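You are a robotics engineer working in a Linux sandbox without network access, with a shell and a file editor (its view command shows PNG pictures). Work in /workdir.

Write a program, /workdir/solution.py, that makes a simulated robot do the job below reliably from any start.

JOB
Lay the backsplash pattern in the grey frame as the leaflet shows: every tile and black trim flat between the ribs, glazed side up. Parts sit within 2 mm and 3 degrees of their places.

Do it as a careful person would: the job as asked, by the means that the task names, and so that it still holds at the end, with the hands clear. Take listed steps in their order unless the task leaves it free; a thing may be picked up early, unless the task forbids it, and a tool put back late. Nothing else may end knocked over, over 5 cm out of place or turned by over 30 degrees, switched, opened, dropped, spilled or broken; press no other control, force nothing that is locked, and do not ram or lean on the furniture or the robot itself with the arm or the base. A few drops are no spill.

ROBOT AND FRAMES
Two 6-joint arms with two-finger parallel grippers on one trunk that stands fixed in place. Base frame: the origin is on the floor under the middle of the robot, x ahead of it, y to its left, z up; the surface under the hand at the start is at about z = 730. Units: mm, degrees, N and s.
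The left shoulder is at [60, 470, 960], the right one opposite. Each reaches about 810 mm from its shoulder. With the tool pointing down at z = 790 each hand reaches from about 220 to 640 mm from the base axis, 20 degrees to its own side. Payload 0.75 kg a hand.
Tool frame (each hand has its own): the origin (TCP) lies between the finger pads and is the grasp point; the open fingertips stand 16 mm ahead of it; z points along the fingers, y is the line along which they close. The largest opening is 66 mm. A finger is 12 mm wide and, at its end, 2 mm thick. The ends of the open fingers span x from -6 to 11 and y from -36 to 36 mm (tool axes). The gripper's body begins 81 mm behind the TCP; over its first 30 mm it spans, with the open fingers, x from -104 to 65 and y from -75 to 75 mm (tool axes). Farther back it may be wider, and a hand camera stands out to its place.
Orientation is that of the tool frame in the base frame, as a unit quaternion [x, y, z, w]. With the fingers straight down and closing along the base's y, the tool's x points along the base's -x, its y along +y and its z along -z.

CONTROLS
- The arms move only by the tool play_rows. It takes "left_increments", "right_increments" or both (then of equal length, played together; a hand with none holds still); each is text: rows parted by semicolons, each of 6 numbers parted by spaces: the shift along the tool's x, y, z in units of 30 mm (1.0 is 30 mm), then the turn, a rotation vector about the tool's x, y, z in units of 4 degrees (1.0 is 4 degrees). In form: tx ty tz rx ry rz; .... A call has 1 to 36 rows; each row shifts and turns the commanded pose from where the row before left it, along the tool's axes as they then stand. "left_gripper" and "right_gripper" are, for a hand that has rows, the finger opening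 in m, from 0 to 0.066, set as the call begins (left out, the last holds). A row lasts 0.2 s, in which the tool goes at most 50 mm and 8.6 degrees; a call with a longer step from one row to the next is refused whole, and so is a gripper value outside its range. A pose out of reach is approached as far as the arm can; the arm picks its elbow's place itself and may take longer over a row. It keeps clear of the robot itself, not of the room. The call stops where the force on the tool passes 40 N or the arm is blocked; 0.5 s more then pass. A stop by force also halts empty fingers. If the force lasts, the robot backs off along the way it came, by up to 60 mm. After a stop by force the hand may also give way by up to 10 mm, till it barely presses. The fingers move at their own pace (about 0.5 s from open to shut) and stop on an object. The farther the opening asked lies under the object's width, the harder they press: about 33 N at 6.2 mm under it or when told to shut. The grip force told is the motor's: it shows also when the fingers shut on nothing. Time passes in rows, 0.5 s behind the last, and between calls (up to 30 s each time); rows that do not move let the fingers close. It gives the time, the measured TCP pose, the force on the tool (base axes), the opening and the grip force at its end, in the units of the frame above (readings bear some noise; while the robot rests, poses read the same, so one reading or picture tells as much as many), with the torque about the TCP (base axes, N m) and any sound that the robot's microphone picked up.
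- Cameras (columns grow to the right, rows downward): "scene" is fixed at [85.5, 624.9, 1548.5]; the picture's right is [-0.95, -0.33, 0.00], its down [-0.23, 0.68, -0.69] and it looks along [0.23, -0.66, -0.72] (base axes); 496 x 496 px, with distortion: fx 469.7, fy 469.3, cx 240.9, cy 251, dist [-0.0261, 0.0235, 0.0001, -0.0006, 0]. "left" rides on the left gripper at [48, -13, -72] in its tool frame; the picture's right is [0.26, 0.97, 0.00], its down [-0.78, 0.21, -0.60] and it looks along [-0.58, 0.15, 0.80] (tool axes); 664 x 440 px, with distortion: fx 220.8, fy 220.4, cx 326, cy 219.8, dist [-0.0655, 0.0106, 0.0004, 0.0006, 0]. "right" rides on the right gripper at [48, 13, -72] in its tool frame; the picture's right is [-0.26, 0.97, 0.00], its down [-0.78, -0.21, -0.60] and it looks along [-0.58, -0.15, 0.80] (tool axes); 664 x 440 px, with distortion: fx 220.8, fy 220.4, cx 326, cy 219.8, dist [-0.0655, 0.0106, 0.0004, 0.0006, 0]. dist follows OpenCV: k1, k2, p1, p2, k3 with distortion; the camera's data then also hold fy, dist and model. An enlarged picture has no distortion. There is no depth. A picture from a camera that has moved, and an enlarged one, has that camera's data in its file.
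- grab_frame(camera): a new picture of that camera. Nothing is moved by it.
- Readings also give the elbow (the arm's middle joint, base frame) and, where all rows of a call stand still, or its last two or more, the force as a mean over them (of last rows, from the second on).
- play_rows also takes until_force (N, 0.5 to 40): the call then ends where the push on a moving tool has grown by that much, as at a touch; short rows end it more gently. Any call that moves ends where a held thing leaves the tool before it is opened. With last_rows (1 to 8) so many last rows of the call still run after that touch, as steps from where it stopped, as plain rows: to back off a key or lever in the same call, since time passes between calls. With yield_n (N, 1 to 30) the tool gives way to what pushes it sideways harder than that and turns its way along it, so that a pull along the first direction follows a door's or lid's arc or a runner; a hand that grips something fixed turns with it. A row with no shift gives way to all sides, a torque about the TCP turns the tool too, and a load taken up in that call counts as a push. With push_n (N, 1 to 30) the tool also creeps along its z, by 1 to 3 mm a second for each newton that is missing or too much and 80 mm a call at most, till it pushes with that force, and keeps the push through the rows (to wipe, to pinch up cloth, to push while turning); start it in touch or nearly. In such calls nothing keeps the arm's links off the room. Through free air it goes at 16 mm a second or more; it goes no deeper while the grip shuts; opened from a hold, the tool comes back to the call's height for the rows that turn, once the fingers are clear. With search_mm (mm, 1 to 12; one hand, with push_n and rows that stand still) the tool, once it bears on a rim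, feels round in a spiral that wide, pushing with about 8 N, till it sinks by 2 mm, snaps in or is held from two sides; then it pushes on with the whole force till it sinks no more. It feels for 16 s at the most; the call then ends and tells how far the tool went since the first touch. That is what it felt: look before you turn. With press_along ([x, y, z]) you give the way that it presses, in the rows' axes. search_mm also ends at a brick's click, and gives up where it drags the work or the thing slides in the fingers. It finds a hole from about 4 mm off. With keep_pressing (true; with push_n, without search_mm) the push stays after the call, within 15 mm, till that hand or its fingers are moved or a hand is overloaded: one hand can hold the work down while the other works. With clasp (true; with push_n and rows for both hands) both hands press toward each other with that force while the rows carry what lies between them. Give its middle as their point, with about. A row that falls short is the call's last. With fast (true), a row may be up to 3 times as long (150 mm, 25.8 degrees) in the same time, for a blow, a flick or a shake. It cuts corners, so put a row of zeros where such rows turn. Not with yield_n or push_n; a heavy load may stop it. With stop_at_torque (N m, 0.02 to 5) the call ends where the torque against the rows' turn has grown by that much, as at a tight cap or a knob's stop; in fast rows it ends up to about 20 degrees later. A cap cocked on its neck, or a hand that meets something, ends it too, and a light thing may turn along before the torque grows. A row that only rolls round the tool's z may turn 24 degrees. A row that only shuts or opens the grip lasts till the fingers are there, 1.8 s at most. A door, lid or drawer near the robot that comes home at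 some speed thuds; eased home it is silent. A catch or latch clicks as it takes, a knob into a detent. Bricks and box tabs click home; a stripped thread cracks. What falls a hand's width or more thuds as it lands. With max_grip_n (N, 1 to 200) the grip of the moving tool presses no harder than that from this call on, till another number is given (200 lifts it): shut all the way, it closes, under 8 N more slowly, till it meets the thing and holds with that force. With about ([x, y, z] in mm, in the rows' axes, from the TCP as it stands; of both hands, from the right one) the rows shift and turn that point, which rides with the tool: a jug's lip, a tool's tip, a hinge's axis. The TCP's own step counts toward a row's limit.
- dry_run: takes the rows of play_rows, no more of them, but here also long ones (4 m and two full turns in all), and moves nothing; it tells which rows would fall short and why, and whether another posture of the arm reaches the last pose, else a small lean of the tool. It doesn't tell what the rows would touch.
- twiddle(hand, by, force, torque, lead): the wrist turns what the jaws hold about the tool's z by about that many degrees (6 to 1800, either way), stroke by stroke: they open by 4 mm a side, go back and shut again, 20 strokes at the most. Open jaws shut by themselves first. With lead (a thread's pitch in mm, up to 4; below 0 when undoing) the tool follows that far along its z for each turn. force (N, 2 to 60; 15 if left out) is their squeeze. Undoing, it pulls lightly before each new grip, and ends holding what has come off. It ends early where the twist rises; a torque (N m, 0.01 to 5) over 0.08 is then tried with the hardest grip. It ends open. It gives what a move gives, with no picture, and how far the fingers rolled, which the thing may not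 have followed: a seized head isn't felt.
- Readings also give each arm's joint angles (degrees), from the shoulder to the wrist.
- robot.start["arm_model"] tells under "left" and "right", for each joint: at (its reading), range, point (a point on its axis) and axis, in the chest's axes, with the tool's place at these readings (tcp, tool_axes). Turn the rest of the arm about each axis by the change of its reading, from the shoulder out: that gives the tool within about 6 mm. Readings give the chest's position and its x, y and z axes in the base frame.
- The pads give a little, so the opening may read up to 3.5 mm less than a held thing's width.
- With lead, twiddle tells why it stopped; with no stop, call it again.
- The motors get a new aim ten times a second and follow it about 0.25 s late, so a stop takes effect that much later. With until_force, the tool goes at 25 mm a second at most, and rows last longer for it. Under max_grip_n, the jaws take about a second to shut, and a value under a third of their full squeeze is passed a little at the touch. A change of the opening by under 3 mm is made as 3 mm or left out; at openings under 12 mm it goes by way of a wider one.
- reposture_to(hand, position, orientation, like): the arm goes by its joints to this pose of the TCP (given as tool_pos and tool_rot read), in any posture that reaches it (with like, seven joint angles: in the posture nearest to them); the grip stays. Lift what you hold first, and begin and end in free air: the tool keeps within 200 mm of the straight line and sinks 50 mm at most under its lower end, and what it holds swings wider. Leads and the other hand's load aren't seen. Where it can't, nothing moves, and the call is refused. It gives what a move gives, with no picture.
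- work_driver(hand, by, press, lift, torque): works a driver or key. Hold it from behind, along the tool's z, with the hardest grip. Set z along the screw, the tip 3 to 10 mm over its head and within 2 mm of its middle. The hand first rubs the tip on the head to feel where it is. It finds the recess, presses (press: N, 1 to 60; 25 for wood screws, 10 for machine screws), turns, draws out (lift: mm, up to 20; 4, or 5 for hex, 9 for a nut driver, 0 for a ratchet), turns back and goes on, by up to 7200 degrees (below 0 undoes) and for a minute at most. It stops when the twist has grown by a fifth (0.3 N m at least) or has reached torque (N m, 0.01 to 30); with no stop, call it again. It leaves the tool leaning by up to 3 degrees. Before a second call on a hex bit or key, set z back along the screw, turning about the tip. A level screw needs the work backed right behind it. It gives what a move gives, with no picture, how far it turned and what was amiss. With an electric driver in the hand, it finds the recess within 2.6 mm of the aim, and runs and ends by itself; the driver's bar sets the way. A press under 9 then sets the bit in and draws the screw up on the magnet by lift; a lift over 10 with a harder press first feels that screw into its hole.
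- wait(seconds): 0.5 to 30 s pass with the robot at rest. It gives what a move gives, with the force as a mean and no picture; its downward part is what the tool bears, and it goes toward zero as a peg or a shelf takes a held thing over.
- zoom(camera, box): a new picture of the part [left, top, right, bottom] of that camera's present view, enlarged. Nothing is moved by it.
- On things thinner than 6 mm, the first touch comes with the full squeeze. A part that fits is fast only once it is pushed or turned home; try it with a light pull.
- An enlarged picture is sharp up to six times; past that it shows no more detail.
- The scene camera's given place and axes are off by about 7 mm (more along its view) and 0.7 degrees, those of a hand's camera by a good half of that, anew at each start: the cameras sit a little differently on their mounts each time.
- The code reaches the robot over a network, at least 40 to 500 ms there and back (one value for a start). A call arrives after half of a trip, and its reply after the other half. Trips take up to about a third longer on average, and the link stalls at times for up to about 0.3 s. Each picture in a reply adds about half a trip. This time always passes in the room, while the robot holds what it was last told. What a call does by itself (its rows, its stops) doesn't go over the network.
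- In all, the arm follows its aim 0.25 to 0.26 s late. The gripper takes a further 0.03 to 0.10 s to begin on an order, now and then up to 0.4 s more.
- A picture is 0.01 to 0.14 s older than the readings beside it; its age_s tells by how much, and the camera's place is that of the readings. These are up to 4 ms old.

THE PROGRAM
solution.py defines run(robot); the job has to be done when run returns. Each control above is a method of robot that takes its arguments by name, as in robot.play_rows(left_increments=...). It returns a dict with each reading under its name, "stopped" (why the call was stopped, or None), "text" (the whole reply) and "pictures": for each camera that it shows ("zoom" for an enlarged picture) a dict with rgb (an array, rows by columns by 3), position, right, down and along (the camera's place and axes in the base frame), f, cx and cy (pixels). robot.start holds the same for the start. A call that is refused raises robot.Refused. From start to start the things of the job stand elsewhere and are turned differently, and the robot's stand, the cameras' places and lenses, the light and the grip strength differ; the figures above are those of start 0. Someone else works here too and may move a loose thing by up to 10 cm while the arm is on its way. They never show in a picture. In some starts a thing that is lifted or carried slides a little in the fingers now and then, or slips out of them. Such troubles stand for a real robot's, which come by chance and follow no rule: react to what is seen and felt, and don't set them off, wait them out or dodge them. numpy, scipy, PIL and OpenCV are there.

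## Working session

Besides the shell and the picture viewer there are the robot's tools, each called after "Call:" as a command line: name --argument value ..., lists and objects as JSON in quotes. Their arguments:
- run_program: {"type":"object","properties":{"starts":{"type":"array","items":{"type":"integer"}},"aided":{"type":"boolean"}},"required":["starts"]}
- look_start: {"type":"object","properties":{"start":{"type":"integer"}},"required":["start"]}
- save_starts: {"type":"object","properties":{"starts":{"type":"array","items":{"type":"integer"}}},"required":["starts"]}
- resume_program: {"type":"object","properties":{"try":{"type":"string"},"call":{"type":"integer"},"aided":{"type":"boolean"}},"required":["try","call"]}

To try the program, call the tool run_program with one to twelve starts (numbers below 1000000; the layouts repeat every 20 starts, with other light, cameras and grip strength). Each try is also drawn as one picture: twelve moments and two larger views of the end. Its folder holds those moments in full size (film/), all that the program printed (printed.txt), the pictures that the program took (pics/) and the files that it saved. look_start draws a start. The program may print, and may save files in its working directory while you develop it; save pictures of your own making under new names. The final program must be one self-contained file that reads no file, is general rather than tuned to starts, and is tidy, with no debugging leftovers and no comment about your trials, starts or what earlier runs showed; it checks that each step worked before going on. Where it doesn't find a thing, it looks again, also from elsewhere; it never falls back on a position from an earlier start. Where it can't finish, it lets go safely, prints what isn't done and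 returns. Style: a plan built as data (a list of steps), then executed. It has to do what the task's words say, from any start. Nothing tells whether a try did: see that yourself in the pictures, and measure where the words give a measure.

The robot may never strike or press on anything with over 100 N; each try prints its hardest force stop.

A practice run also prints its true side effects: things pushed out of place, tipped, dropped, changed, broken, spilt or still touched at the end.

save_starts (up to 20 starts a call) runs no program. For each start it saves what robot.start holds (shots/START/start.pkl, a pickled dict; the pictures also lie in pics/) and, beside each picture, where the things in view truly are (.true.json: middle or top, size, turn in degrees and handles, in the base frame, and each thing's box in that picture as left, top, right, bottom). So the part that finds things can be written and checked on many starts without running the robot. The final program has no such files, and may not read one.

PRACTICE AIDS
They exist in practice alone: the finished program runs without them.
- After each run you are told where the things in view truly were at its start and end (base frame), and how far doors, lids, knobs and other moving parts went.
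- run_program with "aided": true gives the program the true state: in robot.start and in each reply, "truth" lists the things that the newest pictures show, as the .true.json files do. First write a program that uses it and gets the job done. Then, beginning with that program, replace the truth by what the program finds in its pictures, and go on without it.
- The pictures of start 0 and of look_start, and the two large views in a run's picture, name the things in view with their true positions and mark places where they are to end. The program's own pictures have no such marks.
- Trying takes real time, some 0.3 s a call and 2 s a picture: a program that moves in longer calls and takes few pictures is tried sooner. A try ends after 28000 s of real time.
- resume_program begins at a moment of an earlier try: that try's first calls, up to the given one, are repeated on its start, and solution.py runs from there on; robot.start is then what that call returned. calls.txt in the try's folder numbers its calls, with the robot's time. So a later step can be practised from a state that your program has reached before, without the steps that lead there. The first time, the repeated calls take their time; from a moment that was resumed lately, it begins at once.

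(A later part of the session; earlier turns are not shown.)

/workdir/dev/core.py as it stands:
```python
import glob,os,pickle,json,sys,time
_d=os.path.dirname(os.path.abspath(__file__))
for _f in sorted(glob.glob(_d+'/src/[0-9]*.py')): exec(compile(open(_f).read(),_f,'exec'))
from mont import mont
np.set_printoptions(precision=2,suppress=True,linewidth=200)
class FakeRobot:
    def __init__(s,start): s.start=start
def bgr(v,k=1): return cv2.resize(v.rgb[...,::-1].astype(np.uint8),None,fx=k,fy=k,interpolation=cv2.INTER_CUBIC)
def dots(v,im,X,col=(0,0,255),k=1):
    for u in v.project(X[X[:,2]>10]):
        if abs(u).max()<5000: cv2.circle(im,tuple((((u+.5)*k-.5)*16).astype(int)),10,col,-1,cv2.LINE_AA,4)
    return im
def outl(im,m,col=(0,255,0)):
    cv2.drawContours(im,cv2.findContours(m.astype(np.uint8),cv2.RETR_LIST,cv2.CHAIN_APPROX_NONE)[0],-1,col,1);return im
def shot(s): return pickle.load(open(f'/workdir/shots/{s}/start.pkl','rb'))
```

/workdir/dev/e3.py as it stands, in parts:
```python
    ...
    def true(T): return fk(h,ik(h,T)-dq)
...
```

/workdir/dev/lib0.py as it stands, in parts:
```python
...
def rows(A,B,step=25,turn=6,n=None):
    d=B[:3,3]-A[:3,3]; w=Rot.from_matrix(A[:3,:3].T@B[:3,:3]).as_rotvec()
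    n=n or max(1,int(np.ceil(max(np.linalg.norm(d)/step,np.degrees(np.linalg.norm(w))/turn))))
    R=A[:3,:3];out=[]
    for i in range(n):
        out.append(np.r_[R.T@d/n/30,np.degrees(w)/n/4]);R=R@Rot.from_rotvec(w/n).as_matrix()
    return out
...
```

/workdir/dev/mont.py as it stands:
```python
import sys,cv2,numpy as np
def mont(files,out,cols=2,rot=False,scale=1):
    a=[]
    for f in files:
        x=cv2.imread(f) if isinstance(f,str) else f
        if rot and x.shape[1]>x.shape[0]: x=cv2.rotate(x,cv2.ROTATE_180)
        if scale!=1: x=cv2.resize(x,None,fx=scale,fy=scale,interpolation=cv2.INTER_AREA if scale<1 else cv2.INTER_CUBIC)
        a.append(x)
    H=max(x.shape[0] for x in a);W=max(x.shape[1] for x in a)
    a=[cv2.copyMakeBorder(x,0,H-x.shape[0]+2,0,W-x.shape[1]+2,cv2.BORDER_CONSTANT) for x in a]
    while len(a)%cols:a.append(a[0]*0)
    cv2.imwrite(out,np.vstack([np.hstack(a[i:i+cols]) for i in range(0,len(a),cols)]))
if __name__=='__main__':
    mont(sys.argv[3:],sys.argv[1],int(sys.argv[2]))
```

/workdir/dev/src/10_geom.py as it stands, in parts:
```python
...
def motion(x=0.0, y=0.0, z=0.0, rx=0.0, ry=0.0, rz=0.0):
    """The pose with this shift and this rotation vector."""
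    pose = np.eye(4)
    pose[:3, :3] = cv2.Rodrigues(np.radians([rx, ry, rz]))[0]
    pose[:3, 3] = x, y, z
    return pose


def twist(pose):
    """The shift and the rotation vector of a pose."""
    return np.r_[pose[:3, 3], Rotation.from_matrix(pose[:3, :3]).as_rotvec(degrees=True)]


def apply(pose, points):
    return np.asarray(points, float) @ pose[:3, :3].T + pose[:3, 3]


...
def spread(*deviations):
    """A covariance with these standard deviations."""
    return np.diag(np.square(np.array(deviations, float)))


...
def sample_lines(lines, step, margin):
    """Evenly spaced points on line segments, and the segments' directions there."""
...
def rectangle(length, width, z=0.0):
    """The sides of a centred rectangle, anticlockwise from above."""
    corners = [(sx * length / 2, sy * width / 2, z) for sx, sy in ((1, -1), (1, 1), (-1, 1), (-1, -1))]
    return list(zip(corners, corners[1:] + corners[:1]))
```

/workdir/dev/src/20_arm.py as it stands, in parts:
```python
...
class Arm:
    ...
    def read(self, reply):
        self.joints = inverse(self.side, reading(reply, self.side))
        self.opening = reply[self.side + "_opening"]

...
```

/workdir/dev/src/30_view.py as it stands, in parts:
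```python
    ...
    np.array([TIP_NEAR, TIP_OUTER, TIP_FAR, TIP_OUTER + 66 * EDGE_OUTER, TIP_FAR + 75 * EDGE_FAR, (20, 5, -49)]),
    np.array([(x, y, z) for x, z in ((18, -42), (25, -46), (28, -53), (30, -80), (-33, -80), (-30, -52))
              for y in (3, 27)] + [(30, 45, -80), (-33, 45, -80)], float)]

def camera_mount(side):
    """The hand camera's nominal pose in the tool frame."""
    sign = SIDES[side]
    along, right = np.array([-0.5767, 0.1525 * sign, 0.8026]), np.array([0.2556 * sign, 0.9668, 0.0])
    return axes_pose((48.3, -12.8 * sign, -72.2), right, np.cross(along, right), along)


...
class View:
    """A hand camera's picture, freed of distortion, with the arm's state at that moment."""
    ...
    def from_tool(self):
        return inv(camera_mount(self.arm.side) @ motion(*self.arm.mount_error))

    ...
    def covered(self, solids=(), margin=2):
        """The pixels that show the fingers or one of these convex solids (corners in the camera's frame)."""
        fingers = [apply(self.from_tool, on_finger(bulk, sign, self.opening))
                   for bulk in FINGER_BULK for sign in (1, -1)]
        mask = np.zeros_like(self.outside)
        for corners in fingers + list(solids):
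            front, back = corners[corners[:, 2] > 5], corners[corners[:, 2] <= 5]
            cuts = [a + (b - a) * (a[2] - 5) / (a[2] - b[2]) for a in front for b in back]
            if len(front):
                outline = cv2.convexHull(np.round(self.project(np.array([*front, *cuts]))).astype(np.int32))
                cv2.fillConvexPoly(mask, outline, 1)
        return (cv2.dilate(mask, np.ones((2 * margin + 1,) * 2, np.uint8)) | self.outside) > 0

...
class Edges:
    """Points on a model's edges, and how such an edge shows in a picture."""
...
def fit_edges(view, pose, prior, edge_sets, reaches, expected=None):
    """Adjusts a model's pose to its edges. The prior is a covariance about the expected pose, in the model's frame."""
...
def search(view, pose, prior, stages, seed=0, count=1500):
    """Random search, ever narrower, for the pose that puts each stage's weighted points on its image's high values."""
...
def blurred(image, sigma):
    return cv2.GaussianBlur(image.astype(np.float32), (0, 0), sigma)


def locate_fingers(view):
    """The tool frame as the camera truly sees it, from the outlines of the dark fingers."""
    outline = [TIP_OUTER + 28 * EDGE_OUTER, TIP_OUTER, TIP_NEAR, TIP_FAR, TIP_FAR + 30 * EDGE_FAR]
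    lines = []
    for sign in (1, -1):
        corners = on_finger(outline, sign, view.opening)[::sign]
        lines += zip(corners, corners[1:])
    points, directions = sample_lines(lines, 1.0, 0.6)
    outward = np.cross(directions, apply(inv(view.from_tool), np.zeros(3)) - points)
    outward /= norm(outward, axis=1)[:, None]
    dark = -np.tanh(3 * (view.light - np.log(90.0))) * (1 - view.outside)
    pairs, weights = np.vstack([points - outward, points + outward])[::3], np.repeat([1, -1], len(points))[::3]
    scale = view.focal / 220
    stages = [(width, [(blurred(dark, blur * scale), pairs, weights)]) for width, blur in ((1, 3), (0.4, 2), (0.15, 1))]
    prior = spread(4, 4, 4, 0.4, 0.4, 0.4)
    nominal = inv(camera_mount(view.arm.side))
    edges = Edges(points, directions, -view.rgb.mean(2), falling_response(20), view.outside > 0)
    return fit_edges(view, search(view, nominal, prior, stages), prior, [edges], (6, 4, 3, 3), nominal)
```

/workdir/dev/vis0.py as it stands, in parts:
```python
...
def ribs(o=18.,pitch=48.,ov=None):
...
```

View /workdir/v/a.png

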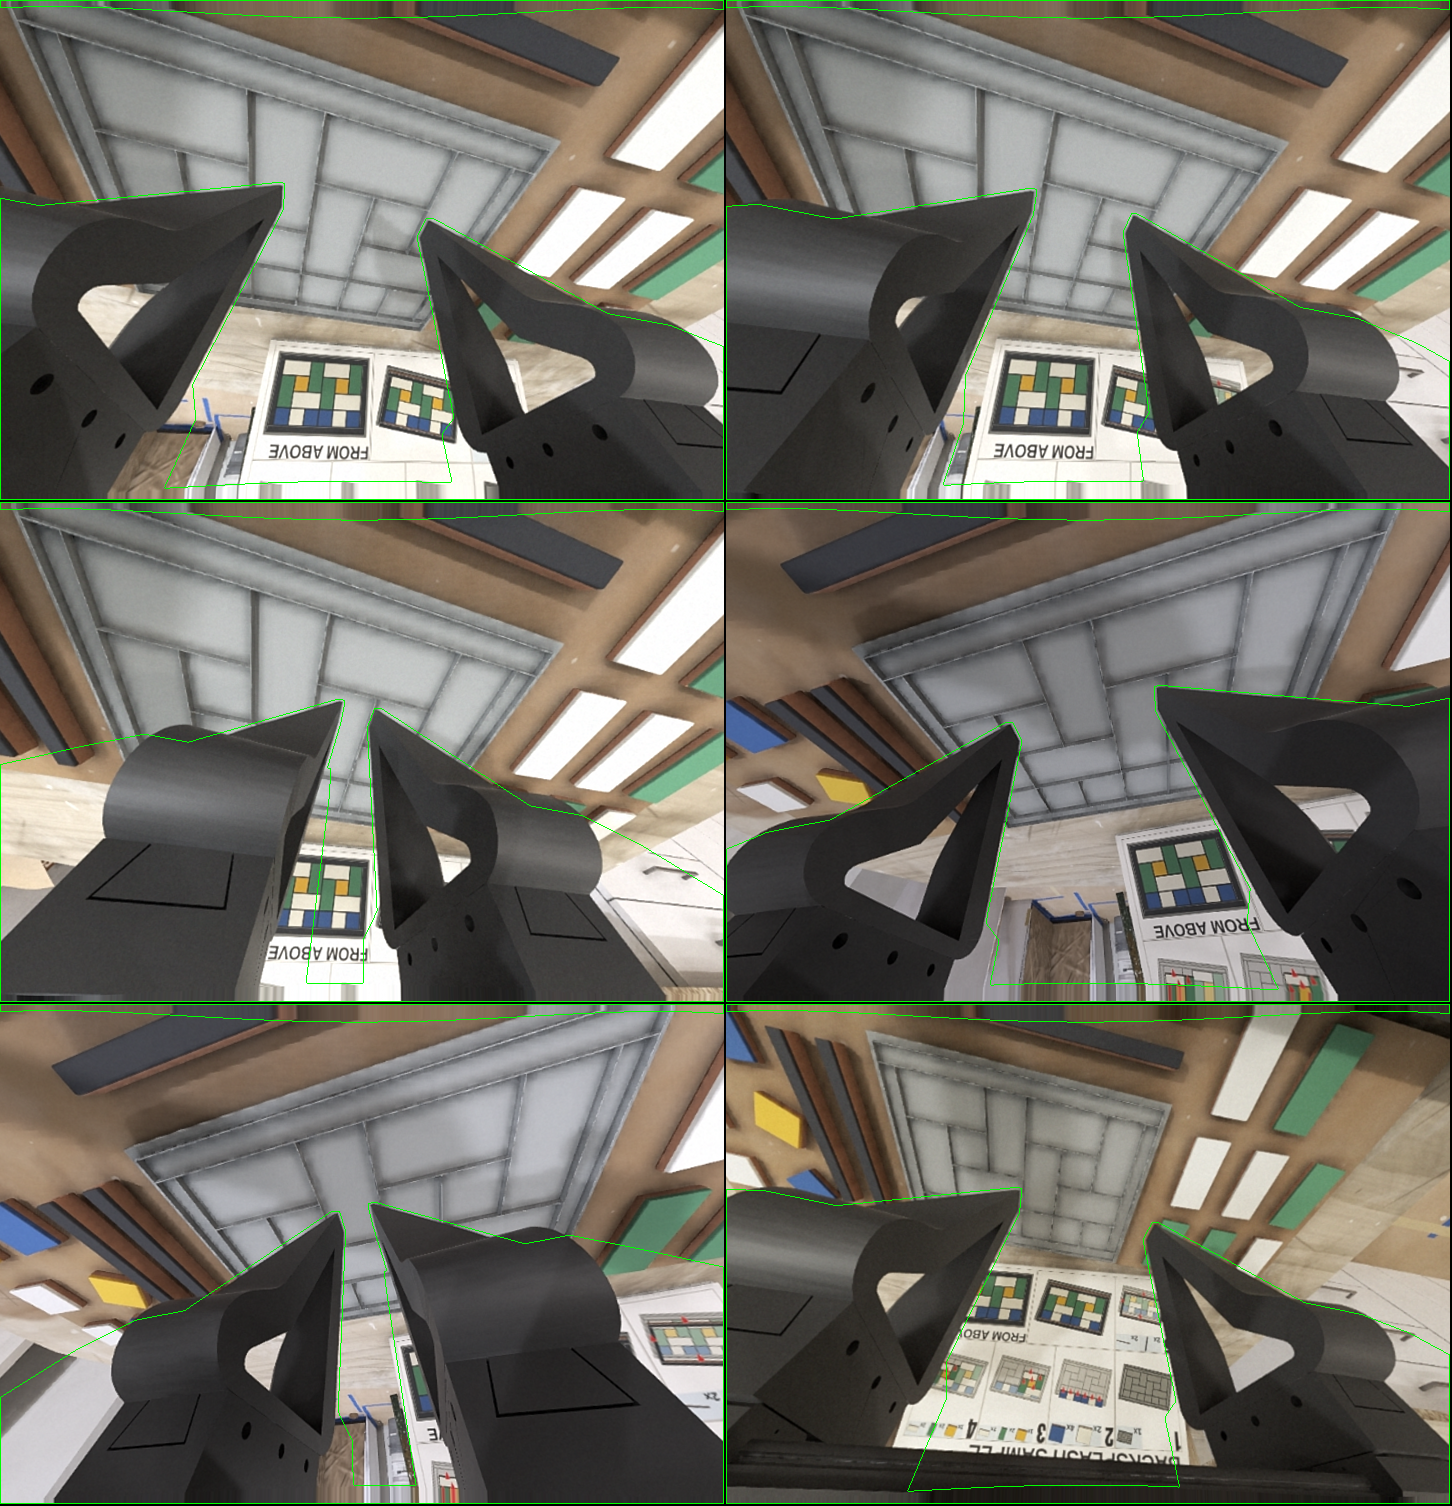

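```bash
cd /workdir/dev/src
python3 - <<'E'
import re
s=open('30_view.py').read()
s=s.replace("""    np.array([(x, y, z) for x, z in ((18, -42), (25, -46), (28, -53), (30, -80), (-33, -80), (-30, -52))
              for y in (3, 27)] + [(30, 45, -80), (-33, 45, -80)], float)]""",
"""    np.array([(x, y, z) for x, z in ((21, -41), (27, -46), (30, -53), (30, -80), (-33, -80), (-30, -52))
              for y in (7, 28)] + [(30, 45, -80), (-33, 45, -80)], float)]""")
s=s.replace("return inv(camera_mount(self.arm.side) @ motion(*self.arm.mount_error))","return inv(camera_mount(self.arm.side)) @ motion(*self.arm.mount_error)")
s=s.replace("spread(4, 4, 4, 0.4, 0.4, 0.4)","spread(5, 4, 5, 0.4, 0.4, 0.4)")
s=s.replace('''        return (cv2.dilate(mask,''','''        mask[int(self.centre[1] + 0.7 * self.focal):] = 1
        return (cv2.dilate(mask,''')
open('30_view.py','w').write(s)
E
cat > 05_job.py <<'E'

# ---------------------------------------------------------------- the job

BOARD_Z, FLOOR_Z = 742.0, 754.0
THICKNESS, RIB_HEIGHT, GRID = 12.0, 5.0, 48.0
FRAME_SIZE, OUTER_RIBS = (242.0, 338.0), (226.0, 322.0)
SIZES = {"square": (45.0, 45.0), "long": (93.0, 45.0), "short trim": (189.0, 14.0), "long trim": (319.0, 14.0)}
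# Colours against the frame's grey, as logarithms: red over blue, green over both, and lightness.
COLOURS = {"blue": (-0.75, -0.05, -0.12), "green": (-0.17, 0.30, -0.18), "yellow": (0.98, 0.33, 0.12),
           "white": (-0.02, 0.0, 0.5), "black": (-0.05, -0.01, -0.75)}


@dataclass(frozen=True)
class Place:
    """Where a part belongs: its middle and heading in the frame (x away from the robot, y to its left)."""
    name: str
    colour: str
    shape: str
    x: float
    y: float
    yaw: float = 0.0

    @property
    def pose(self):
        return motion(self.x, self.y, THICKNESS, rz=self.yaw)


def tile_place(colour, rows, columns):
    """Rows count from the frame's far side, columns from its left."""
    shape = "square" if len(rows) == len(columns) else "long"
    return Place(f"{colour} {shape} tile at row {rows[0] + 1}, column {columns[0] + 1}", colour, shape,
                 (1.5 - np.mean(rows)) * GRID, (2.5 - np.mean(columns)) * GRID, 90.0 * (len(columns) - 1))


def pinwheel(first):
    return [tile_place("green", (1, 2), (first + 2,)), tile_place("white", (1,), (first, first + 1)),
            tile_place("yellow", (2,), (first + 1,)), tile_place("green", (2, 3), (first,)),
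            tile_place("white", (3,), (first + 1, first + 2))]


LEAFLET = [
    [tile_place(colour, (0,), (column,))
     for column, colour in enumerate(("blue", "white", "blue", "blue", "white", "blue"))],
    pinwheel(0),
    pinwheel(3),
    [Place("left trim", "black", "short trim", 0.0, 152.5), Place("right trim", "black", "short trim", 0.0, -152.5),
     Place("far trim", "black", "long trim", 104.5, 0.0, 90.0),
     Place("near trim", "black", "long trim", -104.5, 0.0, 90.0)],
]

E
mv 05_job.py 15_job.py
cat > 40_world.py <<'E'

# ---------------------------------------------------------------- the frame and the parts

def rib_lines():
    """The ribs' crests in the frame, in pieces one grid step long, and the four outer ribs."""
    pieces = set()
    for place in itertools.chain(*LEAFLET[:3]):
        length, width = SIZES[place.shape]
        for start, end in rectangle(length + 3, width + 3):
            ends = apply(place.pose, np.linspace(start, end, 1 + round(norm(np.subtract(end, start)) / GRID)))
            ends = [(round(x), round(y), RIB_HEIGHT) for x, y, _ in ends]
            pieces.update(tuple(sorted(pair)) for pair in zip(ends, ends[1:]))
    return sorted(pieces) + rectangle(*OUTER_RIBS, RIB_HEIGHT)


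RIB_POINTS, RIB_DIRECTIONS = sample_lines(rib_lines(), 4.0, 3.0)


def colour_planes(shades):
    red, green, blue = np.moveaxis(shades, -1, 0)
    return np.stack([red - blue, green - (red + blue) / 2, (red + green + blue) / 3], -1)


def rough_frame(view, pose, prior, hidden, seed):
    """Finds the frame roughly: bluer than the board round it, and with dark grooves along its ribs."""
    warmth = colour_planes(view.shades)[..., 0]
    cool, warm = np.percentile(warmth[~hidden], (8, 60))
    coolness = np.tanh(((cool + warm) / 2 - warmth) * 8) * ~hidden
    inner, outer = (sample_lines(rectangle(FRAME_SIZE[0] + grow, FRAME_SIZE[1] + grow, z), 16, 4)[0]
                    for grow, z in ((-14, 0), (24, -THICKNESS)))
    groove_points = RIB_POINTS[::3] - (0, 0, 3)
    middle = groove_points[::4]
    rim = (np.vstack([inner, middle, outer]), np.repeat([0.02, 0.01, -0.03], [len(inner), len(middle), len(outer)]))
    near_fingers = cv2.dilate(hidden.astype(np.uint8), np.ones((7, 7), np.uint8)) > 0
    stages = []
    for width, blur, share in ((1, 4, 0.3), (0.5, 4, 0.5), (0.25, 3, 1), (0.12, 2, 1), (0.06, 1.5, 1), (0.03, 1.2, 1)):
        grooves = np.clip(blurred(view.light, 2.5 * blur) - blurred(view.light, blur), -0.04, 0.04) * ~near_fingers
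        stages.append((width, [(blurred(coolness, blur), *rim), (grooves, groove_points, share)]))
    return search(view, pose, prior, stages, seed)


class Calibration:
    """A Kalman filter over the frame's pose and both arms' joint offsets and camera mounts."""

    def __init__(self, arms):
        self.arms = arms
        self.frame_state = np.array([480.0, 20.0, FLOOR_Z, 0.0])
        self.covariance = spread(70, 70, 2, 5, *([2.0] * 6 + [0.3] * 6) * 2)

    @property
    def frame(self):
        return motion(*self.frame_state[:3], rz=self.frame_state[3])

    def adjust(self, change):
        self.frame_state += change[:4]
        for arm, part in zip(self.arms.values(), change[4:].reshape(2, 12)):
            arm.offsets += part[:6]
            arm.mount_error += part[6:]

    def loosen(self, shift, turn):
        """Allows that the frame has moved by about this much."""
        self.covariance[:4, :4] += spread(shift, shift, 0, turn)

    def predict(self, view):
        """The frame's pose in the camera, and its derivative by the filter's state."""
        pose, columns = view.from_base @ self.frame, []
        for change in np.eye(len(self.covariance)) * 0.01:
            self.adjust(change)
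            columns.append(twist(inv(pose) @ view.from_base @ self.frame) / 0.01)
            self.adjust(-change)
        return pose, np.transpose(columns)

    def expect(self, view):
        pose, slopes = self.predict(view)
        return pose, slopes @ self.covariance @ slopes.T + spread(0.5, 0.5, 0.5, 0.1, 0.1, 0.1)

    def update(self, view, fit):
        noise = inv(fit.information + 1e-4 * np.eye(6)) * 4 + spread(0.3, 0.3, 0.3, 0.07, 0.07, 0.07)
        total = np.zeros(len(self.covariance))
        for _ in range(3):
            pose, slopes = self.predict(view)
            gain = self.covariance @ slopes.T @ inv(slopes @ self.covariance @ slopes.T + noise)
            change = gain @ (twist(inv(pose) @ fit.pose) + slopes @ total) - total
            self.adjust(change)
            total += change
        self.covariance -= gain @ slopes @ self.covariance
        self.covariance = (self.covariance + self.covariance.T) / 2 + spread(0, 0, 0, 0, *([0.02] * 6 + [0] * 6) * 2)


def fit_frame(view, pose, prior, hidden, more_edges=()):
    """Fits the ribs; where the frame's place is uncertain, it is searched for first."""
    edge_sets = [Edges(RIB_POINTS, RIB_DIRECTIONS, view.light, ridge_response, hidden), *more_edges]
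    if np.sqrt(prior.diagonal()[:3].max()) < 2.0:
        return fit_edges(view, pose, prior, edge_sets, (4, 3, 2, 2))
    fits = []
    for seed in range(4):
        start = rough_frame(view, pose, prior + spread(2, 2, 2, 0.5, 0.5, 0.5), hidden, seed)
        fits.append(fit_edges(view, start, prior + spread(2, 2, 2, 0.5, 0.5, 0.5), edge_sets, (4, 3, 2, 2), pose))
        if fits[-1].support > 0.8 and fits[-1].agreeing > 100:
            break
    return max(fits, key=lambda fit: fit.agreeing)

E
cd ..; cat > t2.py <<'E'
from core import *
def setup(S):
    arms={h:Arm(FakeRobot(S),h) for h in SIDES}
    for h,a in arms.items():
        a.mount_error=twist(camera_mount(h)@locate_fingers(View(a,S['pictures'][h])).pose)
    return arms
if __name__=='__main__':
  ims=[]
  for s in range(20):
    S=shot(s);arms=setup(S)
    tr=[t for t in json.load(open(f'../shots/{s}/pics/000_left.true.json'))['things'] if 'frame' in t['name']][0]
    for h,a in arms.items():
        cal=Calibration(arms);v=View(a,S['pictures'][h]);t=time.time();f=fit_frame(v,*cal.expect(v),v.covered());cal.update(v,f)
        print(s,h,f.agreeing,f.visible,round(f.support,2),cal.frame_state-[*tr['centre'][:2],754,tr['yaw']+90],a.offsets,round(time.time()-t,1))
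        if f.support<.65: ims.append(dots(v,bgr(v),apply(f.pose,RIB_POINTS)))
  mont(ims[:8],'../v/a.png')
E
python3 t2.py
```

```text
0 left 390 681 0.57 [10.52 -6.06  0.26  3.34] [ 0.39  0.31 -0.69 -2.11 -2.04  0.4 ] 2.4
0 right 184 394 0.47 [11.1   1.3   0.45 -0.75] [ 0.14  0.87 -0.27 -0.98 -2.59  0.16] 2.4
1 left 270 642 0.42 [-12.39  -8.94   0.28   2.77] [-0.29  0.33 -0.56 -2.36 -2.    0.41] 2.3
1 right 233 396 0.59 [ 10.23 -14.32   0.53   0.94] [ 0.36  0.97  0.33 -1.52 -2.45 -0.01] 2.4
2 left 366 641 0.57 [ 0.75 -9.68  0.09  0.43] [-0.27  0.64  0.2   0.61 -0.26  0.15] 2.1
2 right 227 519 0.44 [ 9.67 -9.96 -0.02 -1.14] [-0.28 -0.34 -0.14  1.6  -0.02 -0.04] 1.5
3 left 414 652 0.63 [-2.15 -2.9  -0.08  0.14] [ 0.37  0.09  0.06 -0.51  0.53 -0.05] 1.6
3 right 429 657 0.65 [18.38 -7.    0.32 -0.32] [-0.42  0.49 -0.35 -2.99 -2.02  0.16] 1.3
4 left 346 527 0.66 [-1.34  1.81  0.06 -0.86] [-0.76  0.37  0.29  2.25 -0.04  0.11] 1.3
4 right 187 472 0.4 [-53.83 -49.46   0.85   1.64] [-0.24  3.9   1.38  1.86 -3.09  0.06] 1.3
5 left 257 645 0.4 [  2.58 -14.46   0.24  -0.35] [ 0.17  0.8   0.06 -1.27 -1.21 -0.03] 1.3
5 right 178 457 0.39 [ -8.4  -36.29  -0.17  -2.44] [ 0.26 -0.37 -0.24 -2.68  0.62 -0.33] 1.2
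6 left 451 644 0.7 [ 1.24 -5.87  0.08 -1.21] [ 1.18  0.06 -0.18 -3.42 -0.61 -0.29] 1.2
6 right 174 315 0.55 [ 3.91 -4.5   0.27 -0.7 ] [ 0.12  0.76 -0.02 -2.62 -1.39  0.3 ] 1.2
7 left 319 573 0.56 [ -8.51 -17.13   0.03  -2.86] [-0.28 -0.34 -0.32 -2.71 -0.5  -0.2 ] 1.2
7 right 161 365 0.44 [  7.68 -66.08   0.3    0.42] [ 0.49  0.67  0.2  -3.59 -1.36 -0.  ] 1.2
8 left 404 584 0.69 [-3.82 -0.92 -0.33  2.39] [ 0.01 -0.16  0.42  0.14  2.18  0.24] 1.4
8 right 422 618 0.68 [ 8.97  5.12  0.14 -2.17] [-0.26  0.23 -0.21  2.34 -0.91 -0.16] 1.5
9 left 308 609 0.51 [  7.86 -26.27   0.72  -1.23] [ 0.02  1.15 -0.68 -2.26 -4.45 -0.12] 1.5
9 right 379 512 0.74 [ 1.71 -3.89 -0.08 -1.58] [ 0.34  0.1   0.43 -1.77  0.82 -0.25] 1.5
10 left 379 686 0.55 [7.49 0.25 0.22 1.44] [-1.01  0.4  -0.44  3.59 -1.64  1.02] 1.9
10 right 284 536 0.53 [11.62 -3.19  0.05 -2.48] [-1.15  0.22  0.15  0.9  -0.11  0.63] 1.5
11 left 413 652 0.63 [ 6.52 -4.88  0.14  2.02] [-0.59  0.22 -0.28 -0.38 -0.97  0.39] 1.5
11 right 202 454 0.44 [ 3.23 -0.48  0.52 -3.27] [-0.04  1.37  0.19 -1.43 -2.51 -0.24] 1.5
12 left 325 600 0.54 [ 12.98 -15.6    0.48  -0.25] [ 0.39  0.98 -0.37 -1.26 -2.87 -0.13] 1.4
12 right 367 580 0.63 [-12.47  13.32  -0.05   1.25] [-0.36  0.23  0.16  4.24  0.51  0.21] 2.0
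13 left 210 303 0.69 [ 3.07 -7.16  0.27 -0.46] [-0.5   0.65  0.01  2.68 -1.39 -0.06] 2.1
13 right 230 318 0.72 [-9.43  9.85  0.07  1.42] [ 0.05 -0.05  0.07  2.15 -0.32 -0.02] 1.8
14 left 378 567 0.67 [-1.66 -9.8   0.12 -0.02] [-0.21 -0.03 -0.29 -1.98 -0.9   0.08] 1.6
14 right 204 320 0.64 [-8.32 -1.69 -0.36  1.36] [-0.21 -1.05 -0.4  -0.72  1.47  0.18] 1.5
15 left 334 690 0.48 [-18.35  -8.26   0.14   1.87] [ 0.23  0.18 -0.34 -0.69 -1.07  0.23] 1.6
15 right 250 504 0.5 [10.42  6.62  0.11 -2.3 ] [-0.24  0.45  0.12  2.15 -0.47 -0.16] 1.5
16 left 280 666 0.42 [-11.05   8.13   0.12   2.45] [-0.33  0.11 -0.36  1.89 -1.    0.42] 1.5
16 right 165 473 0.35 [ 27.18 -33.22   0.19   0.59] [-0.    0.11 -0.23 -5.6  -1.23  0.12] 1.7
17 left 365 540 0.68 [11.6  -3.34  0.64  1.05] [-0.82  1.37 -0.11  1.78 -3.49  0.26] 2.4
17 right 208 503 0.41 [-72.92 -59.57   0.13  -0.14] [ 0.27  2.22  1.79  0.45  1.12 -0.15] 2.1
18 left 308 566 0.54 [ 5.04 10.29  0.04 -0.12] [-0.06 -0.1  -0.09 -1.14 -0.3  -0.01] 2.3
18 right 264 424 0.62 [-11.9   11.85  -0.24   2.35] [-0.18 -0.95 -0.63  3.36  0.62  0.34] 2.3
19 left 228 598 0.38 [-17.32   4.23  -0.02   1.69] [-0.17 -0.04  0.1   3.09  0.16  0.14] 2.3
19 right 199 350 0.57 [-18.89   5.88  -0.07   2.9 ] [-0.28  0.32  0.41 -0.67  0.79  0.43] 2.4
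```

View /workdir/v/a.png

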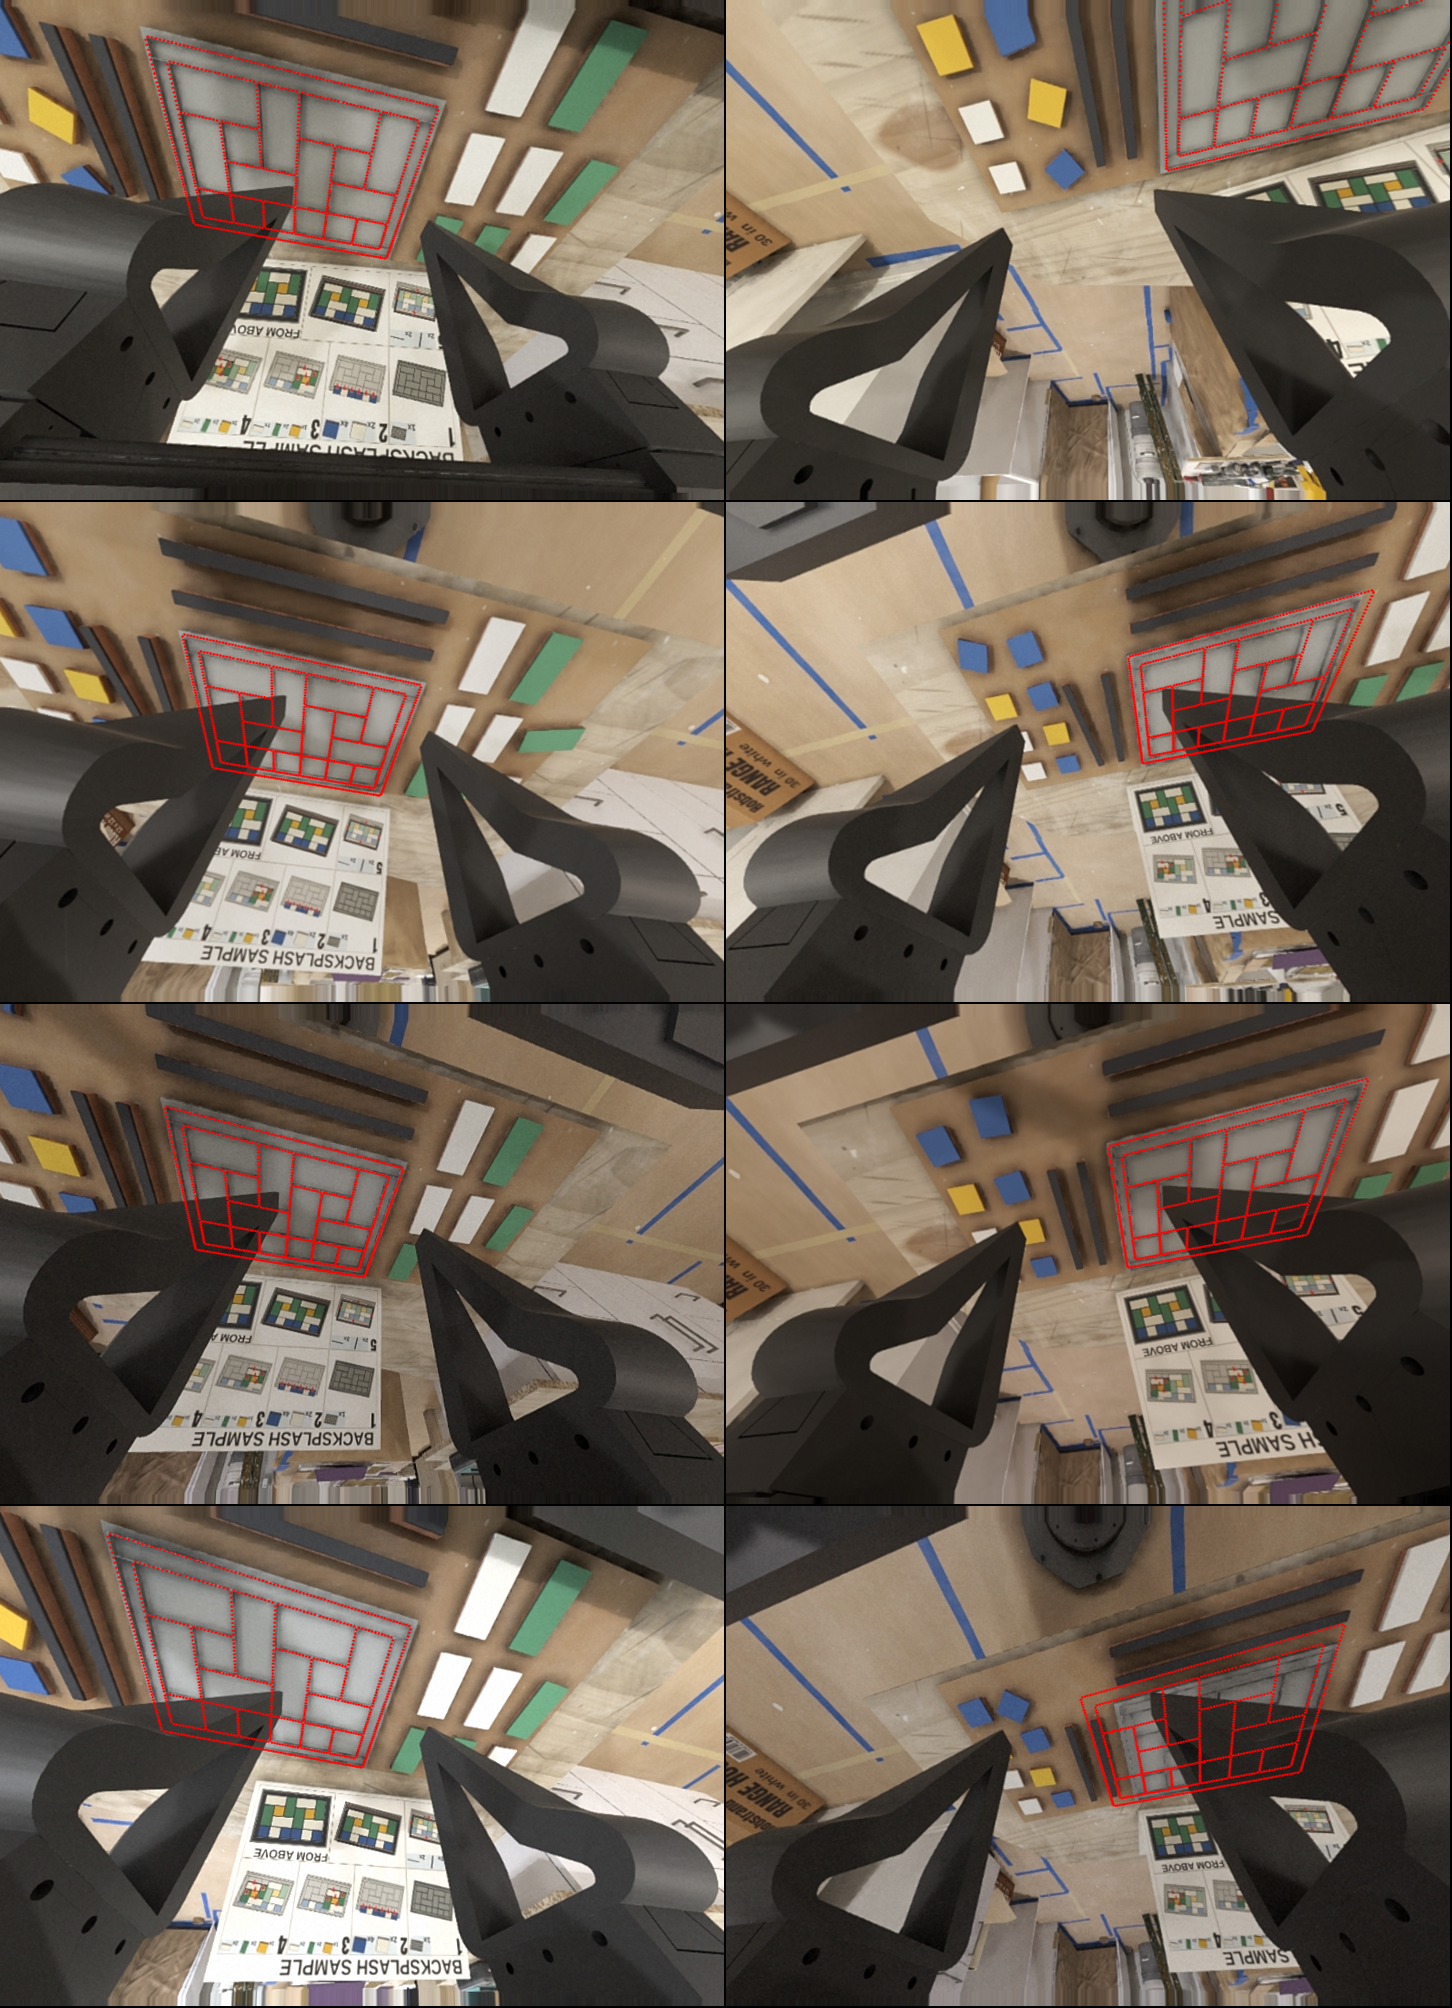

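```bash
cd /workdir/dev; cat > t3.py <<'E'
from t2 import *
PP=pickle.load(open('fit5.pkl','rb'));S=shot(3);arms=setup(S);cal=Calibration(arms)
cal.frame_state[:2]=[415,30];cal.covariance[:2,:2]=spread(20,20)
for i in [0,12,13,14,15,16,73,85,86,87,88,89]+list(range(17,60,3))+list(range(90,135,3)):
    p=PP[i]
    if p['zoom']: continue
    a=arms[p['cam']];a.read(p['r']);v=View(a,p);t=time.time();pose,pr=cal.expect(v);f=fit_frame(v,pose,pr,v.covered());cal.update(v,f)
    print(i,p['cam'],f.agreeing,f.visible,round(f.support,2),twist(inv(pose)@f.pose),np.sqrt(pr.diagonal())[[0,2,3]],cal.frame_state,a.offsets,round(time.time()-t,1))
print([a.mount_error for a in arms.values()])
E
python3 t3.py
```

```text
0 left 533 583 0.91 [-10.64   4.81   1.06  -0.58  -0.72  -0.43] [28.49 23.32  3.06] [403.25  39.59 753.88  -0.05] [ 0.32  0.04 -0.04 -0.27  0.85  0.05] 0.8
12 left 414 460 0.9 [ 0.01  0.11  0.2  -0.07 -0.33 -0.02] [3.71 1.02 0.37] [402.97  40.   753.59   0.05] [ 0.29  0.12 -0.14 -0.18  1.07 -0.16] 0.7
13 left 472 513 0.92 [ 0.01 -0.01  0.09 -0.07 -0.1   0.06] [0.92 0.65 0.15] [402.99  39.97 753.36   0.07] [ 0.28  0.18 -0.19 -0.16  1.1  -0.18] 0.1
14 left 482 526 0.92 [-0.    0.57 -0.07  0.03  0.01  0.  ] [0.68 0.65 0.14] [402.68  40.75 753.33   0.2 ] [ 0.28  0.03  0.08 -0.14  0.91 -0.3 ] 0.1
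15 left 472 512 0.92 [ 0.24  0.01 -0.19 -0.12 -0.02 -0.01] [0.62 0.61 0.13] [402.79  41.05 753.33   0.21] [ 0.31  0.03  0.08 -0.17  0.97 -0.27] 0.1
16 left 341 432 0.79 [-0.02  0.01 -0.17  0.03 -0.   -0.  ] [0.74 0.71 0.12] [402.91  40.95 753.18   0.2 ] [ 0.31  0.06  0.03 -0.17  0.97 -0.26] 0.1
73 right 516 588 0.88 [ 0.61 -9.42 -4.93 -0.03  3.18 -0.71] [24.08 24.71  3.18] [405.16  42.68 753.21   0.5 ] [ 1.75  0.33 -0.82 -2.72 -1.05  1.21] 0.7
85 right 548 628 0.87 [ 0.77  0.99  0.42  0.13 -0.26 -0.15] [1.21 0.94 0.28] [403.24  41.12 753.12   0.25] [ 1.92 -0.16  0.12 -2.94 -1.37  1.66] 0.1
86 right 385 489 0.79 [ 1.32 -1.02  0.   -0.01 -0.06 -0.06] [1.08 0.74 0.18] [404.15  41.73 752.58   0.4 ] [ 1.92  0.01 -0.01 -3.05 -1.55  1.54] 0.1
87 right 524 577 0.91 [ 0.29  0.31  0.1  -0.09 -0.07 -0.03] [0.63 0.65 0.13] [403.66  41.36 752.58   0.32] [ 1.96 -0.09  0.18 -3.05 -1.62  1.67] 0.1
88 right 360 441 0.82 [-0.06  0.5   0.56  0.05 -0.   -0.07] [0.62 0.62 0.12] [403.77  41.48 752.65   0.33] [ 1.95 -0.07  0.18 -3.06 -1.61  1.64] 0.1
89 right 546 615 0.89 [-0.47  0.4  -0.34 -0.04 -0.13  0.04] [0.66 0.63 0.13] [403.98  41.58 752.59   0.38] [ 1.89 -0.04  0.12 -3.06 -1.6   1.56] 0.1
17 left 506 672 0.75 [-0.65  0.3   0.09  0.17  0.12 -0.06] [0.94 0.93 0.18] [403.86  41.61 752.91   0.37] [ 0.46  0.11  0.02 -0.21  0.89 -0.29] 0.1
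20 left 476 522 0.91 [ 0.16 -0.28  0.01 -0.11 -0.08  0.04] [0.65 0.66 0.12] [403.97  41.57 752.79   0.37] [ 0.46  0.15 -0.02 -0.2   0.92 -0.26] 0.1
23 left 471 521 0.9 [ 0.03  0.    0.25 -0.05 -0.05  0.03] [0.59 0.6  0.11] [403.99  41.57 752.73   0.37] [ 0.46  0.17 -0.03 -0.2   0.93 -0.25] 0.1
26 left 477 517 0.92 [ 0.16 -0.12 -0.22 -0.05 -0.04  0.03] [0.58 0.59 0.11] [403.98  41.58 752.71   0.37] [ 0.46  0.16 -0.02 -0.19  0.94 -0.25] 0.1
29 left 482 521 0.93 [ 0.   -0.13 -0.17 -0.02 -0.05  0.02] [0.58 0.59 0.11] [403.96  41.59 752.7    0.37] [ 0.46  0.16 -0.02 -0.19  0.95 -0.25] 0.1
32 left 512 580 0.88 [-0.29 -0.2   0.19  0.02  0.06 -0.07] [0.6  0.62 0.11] [403.83  41.62 752.82   0.39] [ 0.46  0.13  0.02 -0.18  0.95 -0.29] 0.1
35 left 468 509 0.92 [ 0.2   0.2  -0.07 -0.01 -0.04  0.06] [0.59 0.6  0.11] [403.74  41.65 752.85   0.4 ] [ 0.44  0.11  0.04 -0.19  0.95 -0.3 ] 0.1
38 left 465 498 0.93 [-0.51  0.22  0.04  0.06  0.02 -0.03] [0.61 0.6  0.12] [403.56  41.89 752.76   0.4 ] [ 0.44  0.08  0.11 -0.18  0.88 -0.31] 0.1
41 left 370 474 0.78 [ 0.21  0.4   0.02 -0.04  0.03 -0.02] [0.61 0.59 0.12] [403.6   41.89 752.77   0.4 ] [ 0.43  0.1   0.07 -0.18  0.9  -0.31] 0.1
44 left 376 473 0.79 [ 0.3   0.02 -0.04 -0.07  0.02 -0.04] [0.58 0.59 0.12] [403.59  41.93 752.73   0.39] [ 0.42  0.11  0.06 -0.18  0.92 -0.32] 0.1
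47 left 381 477 0.8 [-0.21  0.07  0.13 -0.01  0.02 -0.03] [0.57 0.59 0.12] [403.6   41.91 752.76   0.39] [ 0.43  0.12  0.05 -0.17  0.93 -0.32] 0.1
50 left 451 513 0.88 [-0.04 -0.05  0.05  0.01  0.03 -0.03] [0.6  0.6  0.11] [403.61  41.91 752.78   0.39] [ 0.43  0.12  0.05 -0.18  0.92 -0.32] 0.1
53 left 559 588 0.95 [-0.14 -0.15  0.13  0.    0.03 -0.03] [0.58 0.59 0.11] [403.58  41.93 752.78   0.39] [ 0.44  0.12  0.06 -0.17  0.92 -0.33] 0.1
56 left 488 587 0.83 [-0.22  0.18 -0.15  0.01  0.02  0.03] [0.64 0.61 0.12] [403.56  41.92 752.82   0.39] [ 0.44  0.11  0.04 -0.18  0.92 -0.32] 0.1
90 right 445 514 0.87 [ 0.2  -0.2  -0.2   0.02 -0.01  0.06] [0.99 1.13 0.17] [403.5   41.85 752.81   0.39] [ 1.97 -0.08  0.13 -3.04 -1.58  1.63] 0.1
93 right 413 493 0.84 [ 0.24 -0.27 -0.02  0.04  0.04 -0.03] [0.62 0.64 0.12] [403.59  41.89 752.79   0.4 ] [ 1.98 -0.06  0.09 -3.05 -1.56  1.61] 0.1
96 right 414 495 0.84 [ 0.11 -0.21  0.08  0.04  0.03 -0.01] [0.59 0.61 0.12] [403.6   41.89 752.78   0.4 ] [ 1.99 -0.05  0.08 -3.05 -1.56  1.61] 0.1
99 right 418 495 0.84 [-0.09  0.25  0.2   0.04  0.01  0.  ] [0.59 0.61 0.11] [403.58  41.88 752.79   0.4 ] [ 1.98 -0.05  0.09 -3.06 -1.55  1.61] 0.1
102 right 410 495 0.83 [-0.11  0.01  0.14  0.02  0.03 -0.  ] [0.59 0.61 0.11] [403.57  41.87 752.79   0.4 ] [ 1.98 -0.04  0.09 -3.07 -1.56  1.62] 0.1
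105 right 370 423 0.87 [-0.36  0.73  0.09  0.06 -0.07  0.07] [0.59 0.62 0.12] [404.17  42.28 752.71   0.48] [ 1.9   0.08 -0.1  -3.05 -1.47  1.46] 0.1
108 right 280 374 0.75 [ 0.62  0.59  0.3   0.04  0.03 -0.11] [0.62 0.63 0.12] [404.48  42.5  752.66   0.52] [ 1.89  0.13 -0.15 -3.09 -1.45  1.39] 0.1
111 right 503 560 0.9 [-0.49 -0.1  -0.44 -0.03 -0.02  0.06] [0.65 0.61 0.12] [404.39  42.33 752.7    0.52] [ 1.88  0.07 -0.08 -3.11 -1.48  1.41] 0.1
114 right 479 573 0.84 [-0.03 -0.4  -0.38 -0.12 -0.12 -0.01] [0.6  0.61 0.12] [404.47  42.34 752.64   0.53] [ 1.87  0.08 -0.14 -3.07 -1.46  1.37] 0.1
117 right 497 579 0.86 [ 0.21 -0.07 -0.46 -0.07 -0.11  0.  ] [0.59 0.6  0.12] [404.45  42.33 752.6    0.53] [ 1.87  0.07 -0.14 -3.05 -1.45  1.37] 0.1
120 right 493 575 0.86 [ 0.1   0.01 -0.25 -0.02 -0.11  0.01] [0.58 0.6  0.11] [404.42  42.3  752.58   0.52] [ 1.86  0.06 -0.14 -3.04 -1.44  1.37] 0.1
123 right 464 549 0.85 [ 0.16 -0.24  0.55 -0.01  0.02 -0.06] [0.6  0.63 0.11] [404.44  42.29 752.72   0.53] [ 1.88  0.06 -0.14 -3.04 -1.43  1.36] 0.1
126 right 502 642 0.78 [-0.26 -0.28  0.32 -0.18 -0.03 -0.05] [0.64 0.63 0.12] [404.33  42.22 752.79   0.52] [ 1.88  0.07 -0.15 -3.01 -1.42  1.35] 0.1
129 right 376 447 0.84 [-0.19  0.43 -0.42 -0.11 -0.07  0.03] [0.61 0.63 0.11] [404.38  42.26 752.86   0.53] [ 1.85  0.06 -0.18 -3.   -1.38  1.33] 0.1
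[array([ 0.36, -0.84,  0.47,  0.38, -0.23, -0.34]), array([ 0.31,  0.68, -0.26,  0.07, -0.36, -0.14])]
```

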